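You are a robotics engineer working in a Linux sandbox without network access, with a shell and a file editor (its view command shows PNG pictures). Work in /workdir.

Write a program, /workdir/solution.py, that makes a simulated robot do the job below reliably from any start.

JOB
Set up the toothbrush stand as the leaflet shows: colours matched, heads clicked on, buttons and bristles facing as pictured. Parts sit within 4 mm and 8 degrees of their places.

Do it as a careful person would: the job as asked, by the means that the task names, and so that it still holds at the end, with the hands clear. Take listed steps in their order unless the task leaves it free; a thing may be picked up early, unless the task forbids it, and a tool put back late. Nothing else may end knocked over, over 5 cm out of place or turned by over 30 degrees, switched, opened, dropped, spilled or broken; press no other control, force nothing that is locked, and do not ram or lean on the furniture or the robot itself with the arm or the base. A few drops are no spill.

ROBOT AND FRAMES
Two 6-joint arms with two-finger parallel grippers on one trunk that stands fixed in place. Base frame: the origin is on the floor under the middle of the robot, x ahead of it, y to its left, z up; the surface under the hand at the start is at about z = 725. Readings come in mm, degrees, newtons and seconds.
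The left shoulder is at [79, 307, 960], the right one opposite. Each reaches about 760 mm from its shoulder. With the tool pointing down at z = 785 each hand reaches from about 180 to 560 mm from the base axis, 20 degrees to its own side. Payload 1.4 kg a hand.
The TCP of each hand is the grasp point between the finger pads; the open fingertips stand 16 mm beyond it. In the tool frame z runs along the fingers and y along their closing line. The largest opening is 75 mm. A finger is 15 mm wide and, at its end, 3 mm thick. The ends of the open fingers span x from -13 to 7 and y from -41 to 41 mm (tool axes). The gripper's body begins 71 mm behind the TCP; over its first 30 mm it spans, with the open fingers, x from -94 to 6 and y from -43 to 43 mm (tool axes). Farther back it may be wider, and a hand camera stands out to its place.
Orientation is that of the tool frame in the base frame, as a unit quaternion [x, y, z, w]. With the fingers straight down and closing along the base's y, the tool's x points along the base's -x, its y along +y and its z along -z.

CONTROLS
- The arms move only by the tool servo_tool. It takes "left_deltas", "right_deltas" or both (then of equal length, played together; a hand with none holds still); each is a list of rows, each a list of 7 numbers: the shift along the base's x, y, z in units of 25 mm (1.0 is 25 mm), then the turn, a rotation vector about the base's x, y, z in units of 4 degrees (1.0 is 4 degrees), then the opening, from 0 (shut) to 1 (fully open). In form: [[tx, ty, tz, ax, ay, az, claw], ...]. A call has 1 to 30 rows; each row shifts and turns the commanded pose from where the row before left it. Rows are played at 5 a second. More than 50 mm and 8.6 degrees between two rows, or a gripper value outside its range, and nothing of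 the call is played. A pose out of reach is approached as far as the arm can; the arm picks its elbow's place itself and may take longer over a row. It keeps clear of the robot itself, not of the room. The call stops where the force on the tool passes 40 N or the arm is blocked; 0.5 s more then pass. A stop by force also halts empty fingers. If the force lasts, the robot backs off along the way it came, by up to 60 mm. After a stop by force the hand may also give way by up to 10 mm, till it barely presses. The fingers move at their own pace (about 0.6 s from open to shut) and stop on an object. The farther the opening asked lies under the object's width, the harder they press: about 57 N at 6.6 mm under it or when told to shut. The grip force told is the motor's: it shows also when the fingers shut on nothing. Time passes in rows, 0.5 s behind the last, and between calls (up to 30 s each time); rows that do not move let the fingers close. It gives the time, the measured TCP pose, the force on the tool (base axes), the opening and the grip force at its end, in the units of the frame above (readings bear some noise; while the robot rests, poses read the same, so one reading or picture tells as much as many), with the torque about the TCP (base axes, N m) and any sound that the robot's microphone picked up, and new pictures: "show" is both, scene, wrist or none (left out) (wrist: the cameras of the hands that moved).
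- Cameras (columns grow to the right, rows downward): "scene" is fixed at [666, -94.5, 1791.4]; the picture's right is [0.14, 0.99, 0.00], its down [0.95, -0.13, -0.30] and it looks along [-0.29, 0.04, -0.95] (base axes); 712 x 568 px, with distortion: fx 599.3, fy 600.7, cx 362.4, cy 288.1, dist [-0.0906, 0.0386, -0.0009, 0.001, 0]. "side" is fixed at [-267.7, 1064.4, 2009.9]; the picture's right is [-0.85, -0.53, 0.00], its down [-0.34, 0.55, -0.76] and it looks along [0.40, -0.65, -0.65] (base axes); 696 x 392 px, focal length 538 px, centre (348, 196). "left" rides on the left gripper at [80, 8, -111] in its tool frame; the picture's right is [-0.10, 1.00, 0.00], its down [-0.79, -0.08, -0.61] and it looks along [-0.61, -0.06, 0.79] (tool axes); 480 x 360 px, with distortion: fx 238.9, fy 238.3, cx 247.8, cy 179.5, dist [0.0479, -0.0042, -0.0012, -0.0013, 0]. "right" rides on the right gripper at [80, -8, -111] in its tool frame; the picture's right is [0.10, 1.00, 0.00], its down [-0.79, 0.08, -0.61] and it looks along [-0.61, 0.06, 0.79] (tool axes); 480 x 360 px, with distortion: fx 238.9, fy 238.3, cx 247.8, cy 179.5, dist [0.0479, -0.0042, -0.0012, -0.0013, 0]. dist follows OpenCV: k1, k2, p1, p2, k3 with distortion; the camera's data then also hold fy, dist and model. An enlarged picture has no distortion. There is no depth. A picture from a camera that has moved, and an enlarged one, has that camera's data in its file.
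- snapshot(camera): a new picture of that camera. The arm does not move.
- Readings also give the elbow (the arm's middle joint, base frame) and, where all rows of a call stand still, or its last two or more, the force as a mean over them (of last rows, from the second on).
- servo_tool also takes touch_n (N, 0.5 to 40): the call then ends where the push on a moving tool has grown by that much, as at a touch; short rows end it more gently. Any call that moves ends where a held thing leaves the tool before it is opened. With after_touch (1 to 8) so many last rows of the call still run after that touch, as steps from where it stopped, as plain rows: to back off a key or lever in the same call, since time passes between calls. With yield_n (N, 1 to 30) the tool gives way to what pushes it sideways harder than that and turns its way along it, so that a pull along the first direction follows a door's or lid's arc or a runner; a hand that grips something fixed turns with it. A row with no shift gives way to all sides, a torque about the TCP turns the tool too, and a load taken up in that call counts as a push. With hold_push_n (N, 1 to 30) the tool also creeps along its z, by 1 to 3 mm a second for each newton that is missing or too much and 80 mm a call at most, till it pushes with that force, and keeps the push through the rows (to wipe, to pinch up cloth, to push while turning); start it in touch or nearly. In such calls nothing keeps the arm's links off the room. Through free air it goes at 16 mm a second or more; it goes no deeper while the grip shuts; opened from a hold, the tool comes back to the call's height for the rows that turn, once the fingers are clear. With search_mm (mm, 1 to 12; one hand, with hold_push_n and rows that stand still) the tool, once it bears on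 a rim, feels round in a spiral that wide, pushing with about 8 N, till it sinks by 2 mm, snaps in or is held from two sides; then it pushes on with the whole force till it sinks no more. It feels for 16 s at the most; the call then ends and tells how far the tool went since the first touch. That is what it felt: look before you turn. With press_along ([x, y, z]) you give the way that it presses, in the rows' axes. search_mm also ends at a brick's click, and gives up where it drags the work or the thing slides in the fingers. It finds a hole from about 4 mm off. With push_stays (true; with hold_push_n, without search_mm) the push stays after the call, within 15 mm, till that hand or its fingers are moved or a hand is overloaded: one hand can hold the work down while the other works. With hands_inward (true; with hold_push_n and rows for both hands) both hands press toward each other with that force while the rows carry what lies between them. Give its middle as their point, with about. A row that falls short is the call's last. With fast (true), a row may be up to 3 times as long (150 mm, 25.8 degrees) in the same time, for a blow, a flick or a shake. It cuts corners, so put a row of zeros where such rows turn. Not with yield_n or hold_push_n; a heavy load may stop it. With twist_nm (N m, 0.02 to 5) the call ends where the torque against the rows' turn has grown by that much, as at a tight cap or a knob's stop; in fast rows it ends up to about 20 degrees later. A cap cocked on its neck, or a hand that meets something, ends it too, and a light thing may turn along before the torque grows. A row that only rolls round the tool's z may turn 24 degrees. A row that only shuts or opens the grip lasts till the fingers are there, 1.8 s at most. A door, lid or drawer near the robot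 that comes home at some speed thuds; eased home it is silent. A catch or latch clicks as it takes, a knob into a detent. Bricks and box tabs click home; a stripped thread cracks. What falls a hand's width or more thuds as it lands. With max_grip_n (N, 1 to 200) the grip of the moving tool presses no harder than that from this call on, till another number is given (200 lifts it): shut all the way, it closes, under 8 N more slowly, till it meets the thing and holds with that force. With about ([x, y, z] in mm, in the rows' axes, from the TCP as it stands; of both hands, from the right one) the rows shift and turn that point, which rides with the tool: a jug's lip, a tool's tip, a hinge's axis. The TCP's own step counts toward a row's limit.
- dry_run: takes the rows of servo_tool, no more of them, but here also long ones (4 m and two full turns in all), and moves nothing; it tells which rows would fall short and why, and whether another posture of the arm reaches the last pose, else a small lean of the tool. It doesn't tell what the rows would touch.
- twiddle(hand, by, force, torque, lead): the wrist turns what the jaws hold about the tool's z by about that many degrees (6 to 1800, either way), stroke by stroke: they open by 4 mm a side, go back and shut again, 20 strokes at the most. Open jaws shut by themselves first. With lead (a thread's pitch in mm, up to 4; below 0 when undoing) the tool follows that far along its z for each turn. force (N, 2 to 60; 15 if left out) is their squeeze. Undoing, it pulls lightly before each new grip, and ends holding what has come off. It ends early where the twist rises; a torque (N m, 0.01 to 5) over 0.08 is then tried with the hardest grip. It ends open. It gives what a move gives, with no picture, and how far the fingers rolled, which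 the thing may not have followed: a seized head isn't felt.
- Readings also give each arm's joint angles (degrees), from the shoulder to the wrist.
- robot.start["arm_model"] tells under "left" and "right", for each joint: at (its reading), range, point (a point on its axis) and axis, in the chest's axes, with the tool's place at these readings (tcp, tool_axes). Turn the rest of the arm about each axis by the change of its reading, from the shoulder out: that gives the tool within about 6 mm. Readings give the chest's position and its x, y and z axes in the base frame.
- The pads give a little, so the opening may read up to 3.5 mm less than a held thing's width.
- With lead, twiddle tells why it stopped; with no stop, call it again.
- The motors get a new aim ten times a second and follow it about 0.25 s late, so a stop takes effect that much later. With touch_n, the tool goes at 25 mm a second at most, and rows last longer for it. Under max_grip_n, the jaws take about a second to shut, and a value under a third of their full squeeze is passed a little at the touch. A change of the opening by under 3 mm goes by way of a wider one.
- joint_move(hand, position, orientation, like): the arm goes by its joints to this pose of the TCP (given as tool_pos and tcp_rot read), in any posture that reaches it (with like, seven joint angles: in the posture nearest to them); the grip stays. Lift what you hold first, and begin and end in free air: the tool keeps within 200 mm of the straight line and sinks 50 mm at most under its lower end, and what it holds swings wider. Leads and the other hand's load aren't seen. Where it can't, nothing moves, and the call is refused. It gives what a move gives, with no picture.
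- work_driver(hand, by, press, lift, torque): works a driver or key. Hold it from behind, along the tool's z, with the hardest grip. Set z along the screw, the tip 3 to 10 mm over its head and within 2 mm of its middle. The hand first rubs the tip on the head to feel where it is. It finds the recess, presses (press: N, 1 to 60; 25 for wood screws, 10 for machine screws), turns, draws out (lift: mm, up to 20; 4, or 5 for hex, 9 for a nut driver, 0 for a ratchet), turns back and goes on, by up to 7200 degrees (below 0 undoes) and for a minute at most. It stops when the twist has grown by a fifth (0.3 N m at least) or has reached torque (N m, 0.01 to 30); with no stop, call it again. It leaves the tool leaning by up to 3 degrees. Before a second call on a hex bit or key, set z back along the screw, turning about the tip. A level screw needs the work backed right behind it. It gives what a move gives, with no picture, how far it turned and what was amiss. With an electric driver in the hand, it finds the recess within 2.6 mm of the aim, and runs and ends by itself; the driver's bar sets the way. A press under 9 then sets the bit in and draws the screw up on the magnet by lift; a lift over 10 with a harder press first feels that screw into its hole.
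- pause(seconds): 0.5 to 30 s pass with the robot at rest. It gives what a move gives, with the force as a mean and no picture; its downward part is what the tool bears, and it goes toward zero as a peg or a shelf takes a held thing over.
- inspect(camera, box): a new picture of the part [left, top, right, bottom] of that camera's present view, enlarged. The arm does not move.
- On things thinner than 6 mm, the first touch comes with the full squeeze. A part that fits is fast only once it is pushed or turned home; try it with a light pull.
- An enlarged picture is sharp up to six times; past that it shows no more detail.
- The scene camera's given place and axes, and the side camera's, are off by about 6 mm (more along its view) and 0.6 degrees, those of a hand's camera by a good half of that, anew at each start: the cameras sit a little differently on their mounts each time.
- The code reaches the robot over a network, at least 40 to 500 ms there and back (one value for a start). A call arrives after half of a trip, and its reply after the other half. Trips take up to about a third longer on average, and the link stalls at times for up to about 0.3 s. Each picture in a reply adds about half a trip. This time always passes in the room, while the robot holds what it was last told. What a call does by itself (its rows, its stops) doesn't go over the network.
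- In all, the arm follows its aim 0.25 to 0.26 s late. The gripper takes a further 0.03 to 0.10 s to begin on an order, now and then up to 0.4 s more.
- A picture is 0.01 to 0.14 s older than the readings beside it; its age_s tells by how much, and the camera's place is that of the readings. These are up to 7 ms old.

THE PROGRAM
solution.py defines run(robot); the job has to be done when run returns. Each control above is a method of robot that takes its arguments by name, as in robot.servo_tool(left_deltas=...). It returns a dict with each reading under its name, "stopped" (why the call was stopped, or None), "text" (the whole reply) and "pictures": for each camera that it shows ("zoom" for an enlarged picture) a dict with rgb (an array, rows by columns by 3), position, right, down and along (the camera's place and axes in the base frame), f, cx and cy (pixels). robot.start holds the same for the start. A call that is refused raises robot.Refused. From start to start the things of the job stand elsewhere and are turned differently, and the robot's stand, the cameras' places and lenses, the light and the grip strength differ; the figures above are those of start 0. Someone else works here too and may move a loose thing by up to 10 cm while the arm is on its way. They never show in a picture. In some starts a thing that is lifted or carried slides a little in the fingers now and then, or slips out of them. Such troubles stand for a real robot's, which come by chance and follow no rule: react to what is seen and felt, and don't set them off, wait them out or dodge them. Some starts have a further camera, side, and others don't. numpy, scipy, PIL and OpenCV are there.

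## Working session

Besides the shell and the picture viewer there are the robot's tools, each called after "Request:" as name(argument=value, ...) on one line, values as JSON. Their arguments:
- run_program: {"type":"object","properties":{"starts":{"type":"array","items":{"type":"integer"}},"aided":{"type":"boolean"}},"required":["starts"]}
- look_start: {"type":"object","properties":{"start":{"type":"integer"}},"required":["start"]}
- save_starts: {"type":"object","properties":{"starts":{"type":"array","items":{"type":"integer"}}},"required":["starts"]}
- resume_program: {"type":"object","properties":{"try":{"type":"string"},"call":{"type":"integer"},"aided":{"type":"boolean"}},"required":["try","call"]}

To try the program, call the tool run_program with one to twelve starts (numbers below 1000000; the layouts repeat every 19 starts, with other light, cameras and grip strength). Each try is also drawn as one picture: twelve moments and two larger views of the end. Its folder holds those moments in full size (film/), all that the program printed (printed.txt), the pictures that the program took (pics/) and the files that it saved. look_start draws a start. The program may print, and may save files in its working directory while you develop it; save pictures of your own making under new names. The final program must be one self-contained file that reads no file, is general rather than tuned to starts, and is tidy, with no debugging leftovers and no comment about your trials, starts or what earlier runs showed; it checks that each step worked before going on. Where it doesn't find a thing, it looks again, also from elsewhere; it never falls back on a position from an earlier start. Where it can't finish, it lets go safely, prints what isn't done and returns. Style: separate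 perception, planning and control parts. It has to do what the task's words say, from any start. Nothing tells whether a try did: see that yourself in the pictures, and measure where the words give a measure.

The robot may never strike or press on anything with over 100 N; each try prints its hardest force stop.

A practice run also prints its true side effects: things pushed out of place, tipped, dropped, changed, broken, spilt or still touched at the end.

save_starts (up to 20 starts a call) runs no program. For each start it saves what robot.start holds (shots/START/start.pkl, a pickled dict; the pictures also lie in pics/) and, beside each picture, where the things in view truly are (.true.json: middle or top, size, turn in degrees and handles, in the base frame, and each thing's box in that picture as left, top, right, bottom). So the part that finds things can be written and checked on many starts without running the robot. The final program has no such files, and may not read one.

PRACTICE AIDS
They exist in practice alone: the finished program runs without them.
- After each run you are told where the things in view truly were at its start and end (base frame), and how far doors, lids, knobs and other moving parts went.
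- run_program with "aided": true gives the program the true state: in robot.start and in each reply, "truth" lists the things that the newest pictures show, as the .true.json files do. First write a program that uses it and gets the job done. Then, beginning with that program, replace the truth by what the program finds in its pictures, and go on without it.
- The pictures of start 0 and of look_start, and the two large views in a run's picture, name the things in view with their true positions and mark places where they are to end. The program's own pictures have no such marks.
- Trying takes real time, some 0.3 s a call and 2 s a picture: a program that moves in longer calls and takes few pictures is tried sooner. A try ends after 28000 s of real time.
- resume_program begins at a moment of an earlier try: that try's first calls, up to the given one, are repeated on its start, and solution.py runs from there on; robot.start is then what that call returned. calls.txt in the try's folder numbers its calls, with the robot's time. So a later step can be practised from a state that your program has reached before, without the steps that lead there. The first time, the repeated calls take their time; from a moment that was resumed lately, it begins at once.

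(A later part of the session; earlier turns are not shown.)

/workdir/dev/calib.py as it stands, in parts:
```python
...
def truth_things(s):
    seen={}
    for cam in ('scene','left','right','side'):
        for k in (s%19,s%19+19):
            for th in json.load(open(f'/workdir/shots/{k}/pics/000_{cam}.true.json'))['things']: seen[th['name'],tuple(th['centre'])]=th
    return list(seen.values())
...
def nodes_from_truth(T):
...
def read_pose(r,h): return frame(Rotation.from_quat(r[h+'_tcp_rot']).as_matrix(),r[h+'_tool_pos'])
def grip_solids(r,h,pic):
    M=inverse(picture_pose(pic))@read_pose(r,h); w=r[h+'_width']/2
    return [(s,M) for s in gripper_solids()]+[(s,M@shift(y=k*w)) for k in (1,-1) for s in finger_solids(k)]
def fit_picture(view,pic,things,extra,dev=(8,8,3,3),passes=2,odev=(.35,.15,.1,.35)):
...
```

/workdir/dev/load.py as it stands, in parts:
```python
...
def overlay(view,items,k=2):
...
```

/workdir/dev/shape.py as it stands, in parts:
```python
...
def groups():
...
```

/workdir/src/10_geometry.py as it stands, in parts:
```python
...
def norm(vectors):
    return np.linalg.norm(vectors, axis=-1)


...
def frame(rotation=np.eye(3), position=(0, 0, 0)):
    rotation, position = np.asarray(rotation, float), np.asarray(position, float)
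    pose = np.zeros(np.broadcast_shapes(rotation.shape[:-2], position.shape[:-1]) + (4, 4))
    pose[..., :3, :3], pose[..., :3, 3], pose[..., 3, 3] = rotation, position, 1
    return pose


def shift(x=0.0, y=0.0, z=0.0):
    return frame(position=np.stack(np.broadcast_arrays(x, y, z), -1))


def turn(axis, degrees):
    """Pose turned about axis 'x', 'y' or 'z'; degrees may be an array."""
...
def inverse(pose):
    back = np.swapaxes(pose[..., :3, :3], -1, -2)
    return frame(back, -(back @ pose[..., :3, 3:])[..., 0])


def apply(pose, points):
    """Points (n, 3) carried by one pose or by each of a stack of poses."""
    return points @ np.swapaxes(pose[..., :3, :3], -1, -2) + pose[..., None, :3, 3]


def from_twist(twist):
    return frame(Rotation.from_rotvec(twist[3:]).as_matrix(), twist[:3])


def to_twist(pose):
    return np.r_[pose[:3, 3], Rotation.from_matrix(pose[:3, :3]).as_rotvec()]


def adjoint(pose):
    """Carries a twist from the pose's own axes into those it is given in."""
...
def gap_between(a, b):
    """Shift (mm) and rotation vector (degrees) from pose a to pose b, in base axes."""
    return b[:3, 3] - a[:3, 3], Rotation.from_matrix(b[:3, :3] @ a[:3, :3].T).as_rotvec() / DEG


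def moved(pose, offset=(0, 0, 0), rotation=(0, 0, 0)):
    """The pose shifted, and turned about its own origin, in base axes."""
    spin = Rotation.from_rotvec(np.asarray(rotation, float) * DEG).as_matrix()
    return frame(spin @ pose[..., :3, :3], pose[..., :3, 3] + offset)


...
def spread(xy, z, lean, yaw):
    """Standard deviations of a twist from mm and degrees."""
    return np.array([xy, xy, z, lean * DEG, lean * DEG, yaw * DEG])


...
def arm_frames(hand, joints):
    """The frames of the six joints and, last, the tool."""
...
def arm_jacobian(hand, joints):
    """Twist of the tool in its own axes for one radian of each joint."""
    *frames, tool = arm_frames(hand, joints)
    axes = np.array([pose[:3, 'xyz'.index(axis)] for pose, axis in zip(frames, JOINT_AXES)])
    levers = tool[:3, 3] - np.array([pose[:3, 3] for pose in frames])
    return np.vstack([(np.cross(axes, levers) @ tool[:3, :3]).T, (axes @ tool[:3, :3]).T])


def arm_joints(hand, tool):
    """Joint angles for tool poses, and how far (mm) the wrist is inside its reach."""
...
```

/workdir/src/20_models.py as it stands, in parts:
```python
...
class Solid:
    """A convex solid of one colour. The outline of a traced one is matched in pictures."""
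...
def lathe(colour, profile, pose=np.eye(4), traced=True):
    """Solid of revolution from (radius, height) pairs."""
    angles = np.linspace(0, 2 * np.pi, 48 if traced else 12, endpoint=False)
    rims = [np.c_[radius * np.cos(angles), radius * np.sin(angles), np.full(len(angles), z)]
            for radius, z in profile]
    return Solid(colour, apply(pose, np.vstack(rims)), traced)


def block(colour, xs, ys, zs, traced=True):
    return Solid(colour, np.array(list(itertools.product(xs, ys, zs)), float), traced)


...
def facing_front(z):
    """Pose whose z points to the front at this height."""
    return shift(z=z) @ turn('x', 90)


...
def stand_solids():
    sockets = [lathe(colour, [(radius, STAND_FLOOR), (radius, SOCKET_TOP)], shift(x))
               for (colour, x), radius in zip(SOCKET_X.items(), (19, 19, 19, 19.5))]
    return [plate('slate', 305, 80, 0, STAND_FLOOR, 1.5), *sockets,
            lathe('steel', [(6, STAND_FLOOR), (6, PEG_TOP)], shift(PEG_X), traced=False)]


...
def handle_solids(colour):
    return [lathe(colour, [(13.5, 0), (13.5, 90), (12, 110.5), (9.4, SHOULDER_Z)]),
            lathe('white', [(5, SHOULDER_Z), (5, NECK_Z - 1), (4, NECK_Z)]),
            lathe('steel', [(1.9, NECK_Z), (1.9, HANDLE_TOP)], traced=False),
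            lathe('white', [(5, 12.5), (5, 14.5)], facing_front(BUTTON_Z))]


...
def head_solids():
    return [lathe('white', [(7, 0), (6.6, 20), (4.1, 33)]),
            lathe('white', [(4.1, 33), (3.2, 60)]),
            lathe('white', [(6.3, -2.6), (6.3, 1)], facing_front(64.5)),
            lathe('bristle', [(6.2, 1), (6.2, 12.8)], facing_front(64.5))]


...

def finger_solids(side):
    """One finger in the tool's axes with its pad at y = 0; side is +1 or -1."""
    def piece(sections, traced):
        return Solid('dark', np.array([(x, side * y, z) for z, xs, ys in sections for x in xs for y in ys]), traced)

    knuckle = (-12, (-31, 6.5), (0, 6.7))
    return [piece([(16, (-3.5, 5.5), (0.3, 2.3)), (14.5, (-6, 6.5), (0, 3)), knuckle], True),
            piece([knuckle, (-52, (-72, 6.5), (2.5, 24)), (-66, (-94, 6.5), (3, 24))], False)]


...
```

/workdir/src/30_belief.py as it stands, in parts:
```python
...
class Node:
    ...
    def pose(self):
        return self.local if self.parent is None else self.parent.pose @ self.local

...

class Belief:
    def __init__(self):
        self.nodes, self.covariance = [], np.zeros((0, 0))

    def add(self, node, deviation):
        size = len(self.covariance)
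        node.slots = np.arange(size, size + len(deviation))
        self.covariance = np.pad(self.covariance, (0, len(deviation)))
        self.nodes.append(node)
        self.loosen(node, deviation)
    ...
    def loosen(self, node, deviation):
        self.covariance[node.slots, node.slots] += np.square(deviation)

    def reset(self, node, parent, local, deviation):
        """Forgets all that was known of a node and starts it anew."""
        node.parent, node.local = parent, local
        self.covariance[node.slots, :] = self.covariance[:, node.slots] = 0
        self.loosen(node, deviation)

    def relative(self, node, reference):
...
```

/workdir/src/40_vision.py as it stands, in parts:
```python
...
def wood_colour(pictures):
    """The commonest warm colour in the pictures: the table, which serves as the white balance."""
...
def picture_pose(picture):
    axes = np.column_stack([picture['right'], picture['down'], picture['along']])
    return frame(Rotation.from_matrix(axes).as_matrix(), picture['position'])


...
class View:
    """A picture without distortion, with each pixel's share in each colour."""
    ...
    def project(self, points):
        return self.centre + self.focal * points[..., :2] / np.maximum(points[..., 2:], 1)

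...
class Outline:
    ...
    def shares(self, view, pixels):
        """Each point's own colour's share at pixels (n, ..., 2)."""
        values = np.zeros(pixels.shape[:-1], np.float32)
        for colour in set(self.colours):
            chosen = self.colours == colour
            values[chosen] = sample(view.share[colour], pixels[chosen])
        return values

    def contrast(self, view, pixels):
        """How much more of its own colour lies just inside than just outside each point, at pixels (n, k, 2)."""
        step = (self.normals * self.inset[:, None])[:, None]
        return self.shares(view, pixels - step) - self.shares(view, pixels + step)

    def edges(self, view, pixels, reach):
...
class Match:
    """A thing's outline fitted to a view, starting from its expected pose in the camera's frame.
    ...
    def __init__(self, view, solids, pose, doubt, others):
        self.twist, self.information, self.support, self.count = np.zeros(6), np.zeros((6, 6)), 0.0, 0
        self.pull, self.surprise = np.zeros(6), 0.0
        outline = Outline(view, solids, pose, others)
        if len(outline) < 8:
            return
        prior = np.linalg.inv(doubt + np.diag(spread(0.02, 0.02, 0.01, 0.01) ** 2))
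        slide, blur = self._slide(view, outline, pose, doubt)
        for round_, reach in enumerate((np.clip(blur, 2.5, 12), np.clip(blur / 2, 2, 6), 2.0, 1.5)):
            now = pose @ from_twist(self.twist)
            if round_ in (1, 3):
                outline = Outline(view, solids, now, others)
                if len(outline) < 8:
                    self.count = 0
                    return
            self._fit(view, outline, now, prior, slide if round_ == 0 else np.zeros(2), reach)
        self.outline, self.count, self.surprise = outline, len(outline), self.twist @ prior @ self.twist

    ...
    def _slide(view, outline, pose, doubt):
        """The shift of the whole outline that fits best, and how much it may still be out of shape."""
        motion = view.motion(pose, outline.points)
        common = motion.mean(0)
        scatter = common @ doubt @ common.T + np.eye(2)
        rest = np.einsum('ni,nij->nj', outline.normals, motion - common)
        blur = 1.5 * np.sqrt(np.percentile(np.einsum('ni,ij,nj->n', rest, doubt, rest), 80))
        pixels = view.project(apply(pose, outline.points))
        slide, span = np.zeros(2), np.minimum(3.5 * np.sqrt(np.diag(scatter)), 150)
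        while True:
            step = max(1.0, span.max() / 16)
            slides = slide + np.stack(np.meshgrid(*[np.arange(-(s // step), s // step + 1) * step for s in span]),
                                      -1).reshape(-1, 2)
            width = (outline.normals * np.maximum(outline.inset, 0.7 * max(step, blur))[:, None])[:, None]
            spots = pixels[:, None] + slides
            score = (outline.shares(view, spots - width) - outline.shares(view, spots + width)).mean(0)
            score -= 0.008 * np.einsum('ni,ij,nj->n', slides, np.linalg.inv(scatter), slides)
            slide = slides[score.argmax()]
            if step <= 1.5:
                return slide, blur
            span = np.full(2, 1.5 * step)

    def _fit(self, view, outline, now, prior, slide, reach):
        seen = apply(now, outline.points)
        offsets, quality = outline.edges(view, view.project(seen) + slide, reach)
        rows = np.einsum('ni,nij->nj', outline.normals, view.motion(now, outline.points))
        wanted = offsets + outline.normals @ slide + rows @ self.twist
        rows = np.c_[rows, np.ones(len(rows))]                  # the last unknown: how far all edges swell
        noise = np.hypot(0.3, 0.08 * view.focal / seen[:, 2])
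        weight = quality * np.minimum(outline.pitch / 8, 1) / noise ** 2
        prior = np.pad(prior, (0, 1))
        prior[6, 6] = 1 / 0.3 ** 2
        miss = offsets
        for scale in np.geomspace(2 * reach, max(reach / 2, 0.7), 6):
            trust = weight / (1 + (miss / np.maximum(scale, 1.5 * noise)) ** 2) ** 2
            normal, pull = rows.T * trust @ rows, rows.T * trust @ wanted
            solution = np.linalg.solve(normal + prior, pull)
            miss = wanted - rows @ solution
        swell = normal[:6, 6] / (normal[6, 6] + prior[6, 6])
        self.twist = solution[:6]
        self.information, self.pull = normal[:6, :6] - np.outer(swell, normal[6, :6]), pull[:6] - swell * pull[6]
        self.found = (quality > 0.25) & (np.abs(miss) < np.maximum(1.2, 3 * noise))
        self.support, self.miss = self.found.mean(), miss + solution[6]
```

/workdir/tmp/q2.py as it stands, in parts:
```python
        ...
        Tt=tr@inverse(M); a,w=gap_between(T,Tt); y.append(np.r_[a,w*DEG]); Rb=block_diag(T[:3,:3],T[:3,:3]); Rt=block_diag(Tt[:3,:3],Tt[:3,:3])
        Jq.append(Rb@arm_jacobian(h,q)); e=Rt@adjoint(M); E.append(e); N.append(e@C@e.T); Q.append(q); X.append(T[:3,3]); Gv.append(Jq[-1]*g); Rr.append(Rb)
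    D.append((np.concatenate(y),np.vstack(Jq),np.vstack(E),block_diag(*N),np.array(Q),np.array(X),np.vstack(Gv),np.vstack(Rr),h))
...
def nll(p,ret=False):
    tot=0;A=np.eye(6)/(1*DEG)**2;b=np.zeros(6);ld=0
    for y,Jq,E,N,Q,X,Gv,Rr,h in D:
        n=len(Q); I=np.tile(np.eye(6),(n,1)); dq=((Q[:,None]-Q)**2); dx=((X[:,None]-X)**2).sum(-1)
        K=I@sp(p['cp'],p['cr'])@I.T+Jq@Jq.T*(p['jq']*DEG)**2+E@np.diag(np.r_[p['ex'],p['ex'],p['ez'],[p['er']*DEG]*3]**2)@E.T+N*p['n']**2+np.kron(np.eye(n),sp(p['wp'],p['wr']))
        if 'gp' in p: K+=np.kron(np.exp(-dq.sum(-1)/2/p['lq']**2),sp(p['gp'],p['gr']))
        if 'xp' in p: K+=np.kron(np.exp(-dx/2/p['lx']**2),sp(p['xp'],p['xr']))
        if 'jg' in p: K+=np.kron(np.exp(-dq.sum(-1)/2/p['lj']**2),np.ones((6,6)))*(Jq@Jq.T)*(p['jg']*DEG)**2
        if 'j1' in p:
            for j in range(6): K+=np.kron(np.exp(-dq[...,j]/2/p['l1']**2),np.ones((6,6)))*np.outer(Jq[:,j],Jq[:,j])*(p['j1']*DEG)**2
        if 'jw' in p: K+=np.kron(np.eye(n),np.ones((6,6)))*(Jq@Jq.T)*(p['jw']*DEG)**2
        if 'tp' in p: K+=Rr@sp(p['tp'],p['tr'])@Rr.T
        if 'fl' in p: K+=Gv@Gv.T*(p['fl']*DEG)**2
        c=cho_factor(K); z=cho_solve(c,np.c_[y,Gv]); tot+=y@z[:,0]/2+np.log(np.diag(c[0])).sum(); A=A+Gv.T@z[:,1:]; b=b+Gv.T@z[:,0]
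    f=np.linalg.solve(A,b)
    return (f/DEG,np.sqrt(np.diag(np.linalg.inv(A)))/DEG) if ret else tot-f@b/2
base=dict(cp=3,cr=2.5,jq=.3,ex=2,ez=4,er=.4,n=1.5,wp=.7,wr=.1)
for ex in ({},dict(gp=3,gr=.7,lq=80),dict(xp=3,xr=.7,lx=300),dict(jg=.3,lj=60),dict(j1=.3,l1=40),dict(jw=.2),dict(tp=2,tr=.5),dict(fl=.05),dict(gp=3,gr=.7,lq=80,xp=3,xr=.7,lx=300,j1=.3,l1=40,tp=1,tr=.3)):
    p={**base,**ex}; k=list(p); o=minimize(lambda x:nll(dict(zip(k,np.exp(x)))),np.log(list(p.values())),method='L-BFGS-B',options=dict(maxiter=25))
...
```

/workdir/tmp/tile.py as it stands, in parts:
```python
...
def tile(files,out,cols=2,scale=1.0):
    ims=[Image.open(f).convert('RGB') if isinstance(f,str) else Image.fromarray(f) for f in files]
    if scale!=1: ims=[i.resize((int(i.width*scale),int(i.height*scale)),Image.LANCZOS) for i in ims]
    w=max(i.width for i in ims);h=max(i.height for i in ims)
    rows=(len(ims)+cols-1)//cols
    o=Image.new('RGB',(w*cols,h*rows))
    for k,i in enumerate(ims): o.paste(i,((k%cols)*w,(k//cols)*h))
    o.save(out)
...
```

```bash
cd /workdir; python3 - <<'E'
p='src/40_vision.py'; s=open(p).read()
s=s.replace('''    def contrast(self, view, pixels):
        """How much more of its own colour lies just inside than just outside each point, at pixels (n, k, 2)."""
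        step = (self.normals * self.inset[:, None])[:, None]
        return self.shares(view, pixels - step) - self.shares(view, pixels + step)
''','''    def sides(self, view, pixels, least=0.0):
        """The share of its own colour just inside and just outside each point, at pixels (n, k, 2)."""
        step = (self.normals * np.maximum(self.inset, least)[:, None])[:, None]
        return self.shares(view, pixels - step), self.shares(view, pixels + step)
''')
s=s.replace('''        quality = ((middle > before) & (middle >= after)) * middle ** 2 / (middle ** 2 + 9) \\
            * np.sqrt(self.contrast(view, line[:, 1:-1]).clip(0, 1))
''','''        inside, outside = self.sides(view, line[:, 1:-1])
        quality = ((middle > before) & (middle >= after)) * middle ** 2 / (middle ** 2 + 6) \\
            * np.sqrt((inside * (1 - 0.95 * outside)).clip(0, 1))
''')
s=s.replace('''            width = (outline.normals * np.maximum(outline.inset, 0.7 * max(step, blur))[:, None])[:, None]
            spots = pixels[:, None] + slides
            score = (outline.shares(view, spots - width) - outline.shares(view, spots + width)).mean(0)
''','''            inside, outside = outline.sides(view, pixels[:, None] + slides, 0.7 * max(step, blur))
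            score = (inside - outside).mean(0)
''')
s=s.replace('''        self.support, self.miss = self.found.mean(), miss + solution[6]
''','''        blended = np.minimum(*outline.sides(view, view.project(seen)[:, None]))[:, 0] > 0.5
        self.count = (self.found | ~blended).sum()
        self.support, self.miss = self.found.sum() / max(self.count, 1), miss + solution[6]
''')
s=s.replace("self.outline, self.count, self.surprise = outline, len(outline), self.twist @ prior @ self.twist","self.outline, self.surprise = outline, self.twist @ prior @ self.twist")
open(p,'w').write(s)
p='src/20_models.py'; s=open(p).read()
s=s.replace("(19, 19, 19, 19.5)","(18.7, 18.7, 18.7, 19.2)").replace("lathe('white', [(6.3, -2.6), (6.3, 1)], facing_front(64.5))","lathe('bristle', [(3, -4), (5.5, -2.5), (6.3, 0), (6.2, 12.8)], facing_front(64.5))").replace(""",
            lathe('bristle', [(6.2, 1), (6.2, 12.8)], facing_front(64.5))]""","]").replace("(5, 12.5), (5, 14.5)","(5, 13.2), (5, 14.5)")
open(p,'w').write(s)
E
cat > tmp/q3.py <<'E'
import sys; sys.path.insert(0,'dev')
from shape import *
poses=[]
for s,T,wood,h,L in groups():
    extra=grip_solids(L[0]['read'],h,L[0]['pic']); v=View(L[0]['pic'],None,wood); b,cam,out=fit_picture(v,L[0]['pic'],T,extra)
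    good=sum(m.count for n,m,_ in out if m.support>.6); bad=sum(m.count for n,m,_ in out if m.support<=.6)
    if good<150 or bad>.25*good: print('skip',s,L[0]['name'],good,bad,[(n.name,round(m.support,2)) for n,m,_ in out if m.support<.6]); continue
    poses.append((s,h,L[0]['name'],picture_pose(L[0]['pic']),cam.pose,b.covariance[:6,:6],L[0]['read']))
pickle.dump(poses,open('/workdir/tmp/poses.pkl','wb'))
E
cat > tmp/q4.py <<'E'
import sys; sys.path.insert(0,'dev')
from calib import *
D=pickle.load(open('runs/009_start0/data.pkl','rb')); T=nodes_from_truth(truth_things(0)); st=[t for t in T if t.name=='stand']
L=[x for x in D['shots'] if x['name'][0] in 'mn']; wood=wood_colour([x['pic'] for x in D['shots'] if x['name'].endswith('r')]); ref=None
for x in L:
    v=View(x['pic'],None,wood); b,cam,out=fit_picture(v,x['pic'],T,grip_solids(x['read'],'right',x['pic']),passes=3,odev=(.01,.01,.01,.01))
    Tr=read_pose(x['read'],'right'); M=inverse(read_pose(L[0]['read'],'right'))@picture_pose(L[0]['pic']); Tr=picture_pose(x['pic'])@inverse(M); a,w=gap_between(Tr,cam.pose@inverse(M))
    if ref is None: ref=a,w,Tr
    print(x['name'],'read',Tr[:3,3]-ref[2][:3,3],'err',a-ref[0],w-ref[1],[(n.name[:5],round(float(m.support),2)) for n,m,_ in out])
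E
(python3 tmp/q3.py > tmp/q3.txt &) ; python3 tmp/q4.py; sleep 100; cat tmp/q3.txt
```

```text
m0 read [0. 0. 0.] err [0. 0. 0.] [0. 0. 0.] [('stand', 0.92), ('beake', 0.94), ('dispe', 0.83)]
m1 read [ 2.8  -0.28 -1.15] err [ 0.13 -0.08 -0.26] [ 0.01  0.04 -0.  ] [('stand', 0.87), ('beake', 0.92), ('dispe', 0.81)]
m2 read [ 6.3   0.72 -0.65] err [ 0.22  0.1  -0.13] [0.01 0.05 0.03] [('stand', 0.86), ('beake', 0.96), ('dispe', 0.79)]
m3 read [ 2.39 -0.12 -2.65] err [ 0.59 -0.71  0.  ] [ 0.    0.01 -0.09] [('stand', 0.86), ('beake', 0.94), ('dispe', 0.83)]
m4 read [-1.04 -0.62 -2.08] err [ 0.77 -1.36 -0.12] [ 0.04  0.   -0.21] [('stand', 0.9), ('beake', 0.94), ('dispe', 1.0)]
m5 read [-4.64 -0.58 -1.81] err [ 0.79 -1.09 -0.21] [ 0.02  0.08 -0.19] [('stand', 0.91), ('beake', 0.94), ('dispe', 0.86)]
m6 read [-1.1   0.16 -0.18] err [ 0.34 -0.14  0.01] [-0.03  0.08 -0.11] [('stand', 0.9), ('beake', 0.92), ('dispe', 0.92)]
m7 read [-1.01  3.39 -0.58] err [ 0.47 -0.8  -0.09] [ 0.02  0.04 -0.21] [('stand', 0.92), ('beake', 0.92), ('dispe', 0.8)]
m8 read [-0.82  7.1  -0.27] err [ 0.55 -0.53 -0.16] [ 0.05  0.05 -0.2 ] [('stand', 0.93), ('beake', 0.96), ('dispe', 0.82)]
m9 read [-0.12  5.53 -0.26] err [-0.01  0.55 -0.27] [ 0.02  0.05 -0.01] [('stand', 0.92), ('beake', 0.94), ('dispe', 0.88)]
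m10 read [-1.28 -0.37 -2.42] err [ 0.15  0.35 -0.16] [-0.02  0.04  0.02] [('stand', 0.93), ('beake', 0.94), ('dispe', 0.81)]
m11 read [-0.16 -3.8  -2.31] err [ 0.07 -0.14 -0.11] [-0.04  0.08  0.03] [('stand', 0.9), ('beake', 0.91), ('dispe', 0.69)]
m12 read [-1.27 -1.57 -2.  ] err [ 0.83 -1.38 -0.27] [-0.01  0.1  -0.18] [('stand', 0.9), ('beake', 0.93), ('dispe', 0.93)]
m13 read [-1.08 -1.05  0.03] err [ 0.3  -1.26 -0.28] [-0.    0.01 -0.16] [('stand', 0.91), ('beake', 0.94), ('dispe', 0.83)]
m14 read [-1.57 -1.19  4.28] err [ 0.37 -0.92 -0.14] [-0.06  0.03 -0.18] [('stand', 0.89), ('beake', 0.94), ('dispe', 0.95)]
m15 read [ 0.26 -0.45  4.18] err [ 0.41 -0.8   0.03] [-0.06  0.05 -0.21] [('stand', 0.89), ('beake', 0.94), ('dispe', 0.91)]
m16 read [-0.03 -0.44  0.91] err [ 0.46 -0.64  0.08] [-0.05  0.01 -0.17] [('stand', 0.89), ('beake', 0.94), ('dispe', 0.81)]
m17 read [-0.27 -0.77 -3.22] err [ 0.57 -0.51 -0.01] [ 0.01  0.04 -0.11] [('stand', 0.9), ('beake', 0.94), ('dispe', 0.8)]
n0 read [-0.82 -0.66 -2.35] err [ 0.57  0.27 -0.13] [-0.2   0.14 -0.04] [('stand', 0.91), ('dispe', 0.95), ('beake', 0.96)]
n1 read [-1.49 -0.53 -0.49] err [ 0.78 -1.27 -0.11] [ 0.06  0.04 -0.18] [('stand', 0.9), ('beake', 0.94), ('dispe', 0.83)]
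n2 read [-0.48 -0.89 -0.37] err [ 0.1   0.14 -0.54] [-0.1  -0.04  0.06] [('stand', 0.9), ('beake', 0.93), ('dispe', 0.74)]
n3 read [-0.98 -0.62 -1.88] err [ 0.67 -0.9  -0.23] [-0.    0.07 -0.15] [('stand', 0.92), ('beake', 0.92), ('dispe', 0.9)]
n4 read [-0.97 -1.53 -1.81] err [ 0.5  -1.04 -0.11] [-0.03 -0.02 -0.18] [('stand', 0.87), ('beake', 0.94), ('dispe', 0.77)]
n5 read [-0.72 -0.47 -1.51] err [ 0.6  -1.1  -0.05] [ 0.02  0.02 -0.19] [('stand', 0.89), ('beake', 0.94), ('dispe', 0.83)]
```

```bash
cd /workdir; sleep 45; cat tmp/q3.txt; pgrep -f q3.py; python3 - <<'E'
s=open('tmp/q2.py').read()
s=s.replace("Gv.append(Jq[-1]*g)","Gv.append(np.c_[(Jq[-1]*g)[:,1:],(Jq[-1]*np.tanh(g/np.array([1,.5,.5,.1,.1,.03])))[:,1:]])").replace("A=np.eye(6)/(1*DEG)**2;b=np.zeros(6)","A=np.eye(10)/(1*DEG)**2;b=np.zeros(10)")
a=s.index("for ex in ("); b=s.index("\n",a)
s=s[:a]+"for ex in (dict(xp=1,xr=.2,lx=250),dict(xp=1,xr=.2,lx=250,jw=.1,jg=.2,lj=60),):"+s[b:]
s=s.replace("base=dict(cp=3,cr=2.5,jq=.3,ex=2,ez=4,er=.4,n=1.5,wp=.7,wr=.1)","base=dict(cp=7,cr=.4,jq=1.5,ex=2,ez=4,er=.3,n=1.5,wp=.4,wr=.05)")
open('tmp/q2.py','w').write(s)
E
python3 tmp/q2.py
```

```text
skip 0 r2 163 75 [('stand', np.float64(0.55)), ('head', np.float64(0.0))]
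skip 0 p7_left 31 0 []
skip 2 p7_left 124 0 []
skip 3 p6_left 105 82 [('dispenser', np.float64(0.54))]
skip 3 p7_left 115 0 []
skip 3 p6_right 140 0 []
skip 4 p3_right 311 156 [('stand', np.float64(0.3))]
skip 6 p7_left 47 0 []
skip 6 p6_right 46 0 []
skip 8 p6_left 261 305 [('stand', np.float64(0.07)), ('handle orange', np.float64(0.51)), ('dispenser', np.float64(0.51))]
-2450.3 cp=6.38 cr=0.57 jq=1.52 ex=2.11 ez=4.62 er=0.23 n=1.41 wp=0.25 wr=0.06 xp=1.79 xr=0.18 lx=223.77 [ 0.03 -0.06  0.34  1.28  0.   -0.    0.42  0.1  -0.03  0.  ] [0.01 0.04 0.06 0.35 1.   0.31 0.39 0.03 0.06 1.  ]
-2462.0 cp=6.33 cr=0.54 jq=1.49 ex=1.89 ez=4.62 er=0.23 n=1.34 wp=0.29 wr=0.04 xp=1.38 xr=0.19 lx=210.71 jw=0.00 jg=0.14 lj=135.05 [ 0.02 -0.07  0.38  1.37  0.   -0.04  0.48  0.09 -0.04  0.  ] [0.01 0.04 0.06 0.35 1.   0.31 0.39 0.03 0.06 1.  ]
```

```bash
cd /workdir; python3 - <<'E'
p='src/20_models.py'; s=open(p).read()
a=s.index("def finger_solids")
s=s[:a]+'''def leaflet_solids():
    return [Solid('white', np.array([(x, y, z) for x in (-210, 210) for y, z in ((0, 0), (193, 0), (135, 265))]), False)]


def finger_solids(side, offset=0.0):
    """One finger in the tool's axes with its pad at y = side * offset."""
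    def piece(sections, traced):
        return Solid('dark', np.array([(x, side * (y + offset), z) for z, xs, ys in sections for x in xs for y in ys]),
                     traced)

    knuckle, middle = (-12, (-31, 6.5), (0, 6.7)), (-40, (-58, 6.5), (1.8, 18.5))
    return [piece([(16, (-3.5, 5.5), (0.3, 2.3)), (14.5, (-6, 6.5), (0, 3)), knuckle], True),
            piece([knuckle, middle], False),
            piece([middle, (-53, (-90, 6.5), (2.6, 24)), (-66, (-94, 6.5), (3, 24))], False)]


def hand_solids(hand):
    """The gripper without its fingers, and the camera on its stalk, in the tool's axes."""
    y = 8 if hand == 'left' else -8
    camera = apply(shift(80, y, -111) @ turn('y', -38), np.array(list(itertools.product((-13, 13), repeat=3))))
    return [block('dark', (-94, 8), (-43, 43), (-101, -66), traced=False),
            block('dark', (-98, -14), (-30, 30), (-200, -101), traced=False),
            block('dark', (-14, 66), (min(y, 0) - 6, max(y, 0) + 6), (-128, -106), traced=False),
            Solid('dark', camera, False)]


# Upper arm, forearm and wrist, each with the number of the joint frame that carries it.
ARM_SOLIDS = [(1, block('dark', (-38, 38), (-45, 45), (-30, 300), traced=False)),
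              (2, block('dark', (-35, 280), (-42, 42), (20, 98), traced=False)),
              (3, block('dark', (-35, 112), (-38, 38), (-32, 98), traced=False))]


'''
open(p,'w').write(s)
p='src/30_belief.py'; s=open(p).read()
s=s.replace('''class Belief:
''','''class Hand(Node):
    """The true tool frame. Its states are the joints' offsets, a steady error and a drifting error in base
    axes, and the play of the base joint."""

    DEVIATION = np.r_[np.full(6, 1.6 * DEG), spread(6.5, 6.5, 0.6, 0.6), spread(1.6, 1.6, 0.25, 0.25), 0.1 * DEG]

    def __init__(self, name):
        super().__init__(name, np.eye(4), solids=hand_solids(name))
        self.errors, self.reading, self.opening = np.zeros(len(self.DEVIATION)), None, 0.0
        self.fingers = {side: finger_solids(side) for side in (-1, 1)}

    def true_joints(self, reading):
        joints = arm_joints(self.name, reading)[0]
        along = reading[:3, 2]
        heading = turn('z', joints[0])[:3, :3]
        pitch = sum(joints[1:4]) * DEG
        sag = 0.42 * (0.45 * np.cos(pitch) + 0.65 * along @ heading[:, 0]), 0.9 * np.sin(pitch) * -along @ heading[:, 1]
        return joints + self.errors[:6] / DEG + (self.errors[18] / DEG, 0, 0, *sag, 0)

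    def true_pose(self, reading):
        error = self.errors[6:12] + self.errors[12:18]
        return moved(arm_frames(self.name, self.true_joints(reading))[-1], error[:3], error[3:] / DEG)

    def reading_for(self, pose):
        """What the motors must read for the tool to be truly at this pose."""
        reading = pose
        for _ in range(3):
            reading = moved(reading, *gap_between(self.true_pose(reading), pose))
        return reading

    def jacobian(self, size):
        joints = arm_jacobian(self.name, self.true_joints(self.reading))
        base = adjoint(frame(self.local[:3, :3].T))
        matrix = np.zeros((6, size))
        matrix[:, self.slots] = np.hstack([joints, base, base, joints[:, :1]])
        return matrix

    def correct(self, change):
        self.errors = self.errors + change
        self.local = self.true_pose(self.reading)

    def take_reading(self, reading, belief):
        before, self.reading = self.reading, reading
        offset, rotation = gap_between(reading if before is None else before, reading)
        way = norm(offset) + 3 * norm(rotation)
        keep = np.ones(len(self.errors))
        if way > 0.6:
            keep[12:18], keep[18] = np.exp(-way / 400), np.exp(-way / 1.5)
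        belief.fade(self, keep, self.DEVIATION)
        self.correct((keep - 1) * self.errors)

    def placed(self):
        """All solids of this arm with their poses."""
        frames = arm_frames(self.name, self.true_joints(self.reading))
        return ([(solid, self.local) for solid in self.solids] + [(solid, frames[k]) for k, solid in ARM_SOLIDS]
                + [(solid, self.local @ shift(y=side * self.opening / 2))
                   for side, solids in self.fingers.items() for solid in solids])


class Belief:
''')
s=s.replace('''    def reset(self''','''    def fade(self, node, keep, deviation):
        """Keeps only a share of what is known of each of the node's states."""
        self.covariance[node.slots, :] *= keep[:, None]
        self.covariance[:, node.slots] *= keep
        self.loosen(node, deviation * np.sqrt(1 - keep ** 2))

    def reset(self''')
s=s.replace('''        self.covariance[node.slots, :] = self.covariance[:, node.slots] = 0
        self.loosen(node, deviation)
''','''        self.fade(node, np.zeros(6), deviation)
''')
open(p,'w').write(s)
E
cat > tmp/q5.py <<'E'
exec(open('tmp/q.py').read().split("def solve")[0])
A=[];Y=[]
for s,h,out in R:
    for q,J,e,C,g,T,M,tr,n in out:
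        al=T[:3,2]; H=turn('z',q[0])[:3,:3]; pit=sum(q[1:4])*DEG
        A.append([np.cos(pit),al@H[:,0],np.sin(pit)*al@H[:,1]]); Y.append([.38*g[3]+.09*np.tanh(g[3]/.1),1.3*g[4]])
A=np.array(A);Y=np.array(Y); x=np.linalg.lstsq(A,Y,rcond=None)[0]; print(x,(A@x-Y).std(0),Y.std(0))
E
python3 tmp/q5.py
cat > tmp/q6.py <<'E'
import sys; sys.path.insert(0,'dev')
from calib import *
res={h:[] for h in HANDS}; ims=[]; Ms={h:[] for h in HANDS}
for s in range(38):
    st=pickle.load(open(f'shots/{s}/start.pkl','rb'))
    for h in HANDS:
        pic=st['pictures'][h]; wood=wood_colour([pic]); M=inverse(read_pose(st,h))@picture_pose(pic); Ms[h].append(to_twist(M))
        if wood is None: print('nowood',s,h); continue
        v=View(pic,None,wood); w=st[h+'_width']/2; sol=finger_solids(1,w)+finger_solids(-1,w); A=adjoint(M); C=A@np.diag(spread(2.2,4.6,.3,.3)**2)@A.T
        m=Match(v,sol,inverse(M),C,[])
        if m.support>.7: res[h].append(np.r_[m.twist*[1,1,1,57,57,57],m.support,m.surprise,np.median(m.miss)])
        else: print(s,h,m.count,m.support)
        if s in (0,7) : ims.append(overlay(v,[(m,inverse(M)@from_twist(m.twist))],3)[330:700,400:1100])
for h in HANDS: r=np.array(res[h]); print(h,len(r),r.mean(0),r.std(0)); print(np.round(np.mean(Ms[h],0),4).tolist(),np.std(Ms[h],0))
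tile(ims,'tmp/a.png',2)
E
python3 tmp/q6.py
```

```text
[[ 0.92  0.  ]
 [-0.12 -0.  ]
 [ 0.   -0.84]] [0.03 0.  ] [0.14 0.1 ]
29 left 76 0.6447368421052632
left 37 [-0.62 -0.56 -0.33  0.06 -0.15 -0.01  0.97  3.19 -0.16] [2.81 2.09 3.87 0.12 0.11 0.1  0.03 2.2  0.07]
[80.2275, 8.0055, -111.455, -0.4964, -0.5475, 1.6017] [0.54 0.54 0.35 0.   0.   0.  ]
right 38 [ 0.39 -0.98 -1.36 -0.01 -0.15  0.04  0.97  2.61 -0.17] [2.6  2.22 2.68 0.12 0.07 0.08 0.03 1.8  0.09]
[80.3749, -7.9681, -110.7226, -0.5333, -0.4842, 1.4151] [0.38 0.32 0.23 0.   0.   0.  ]
```

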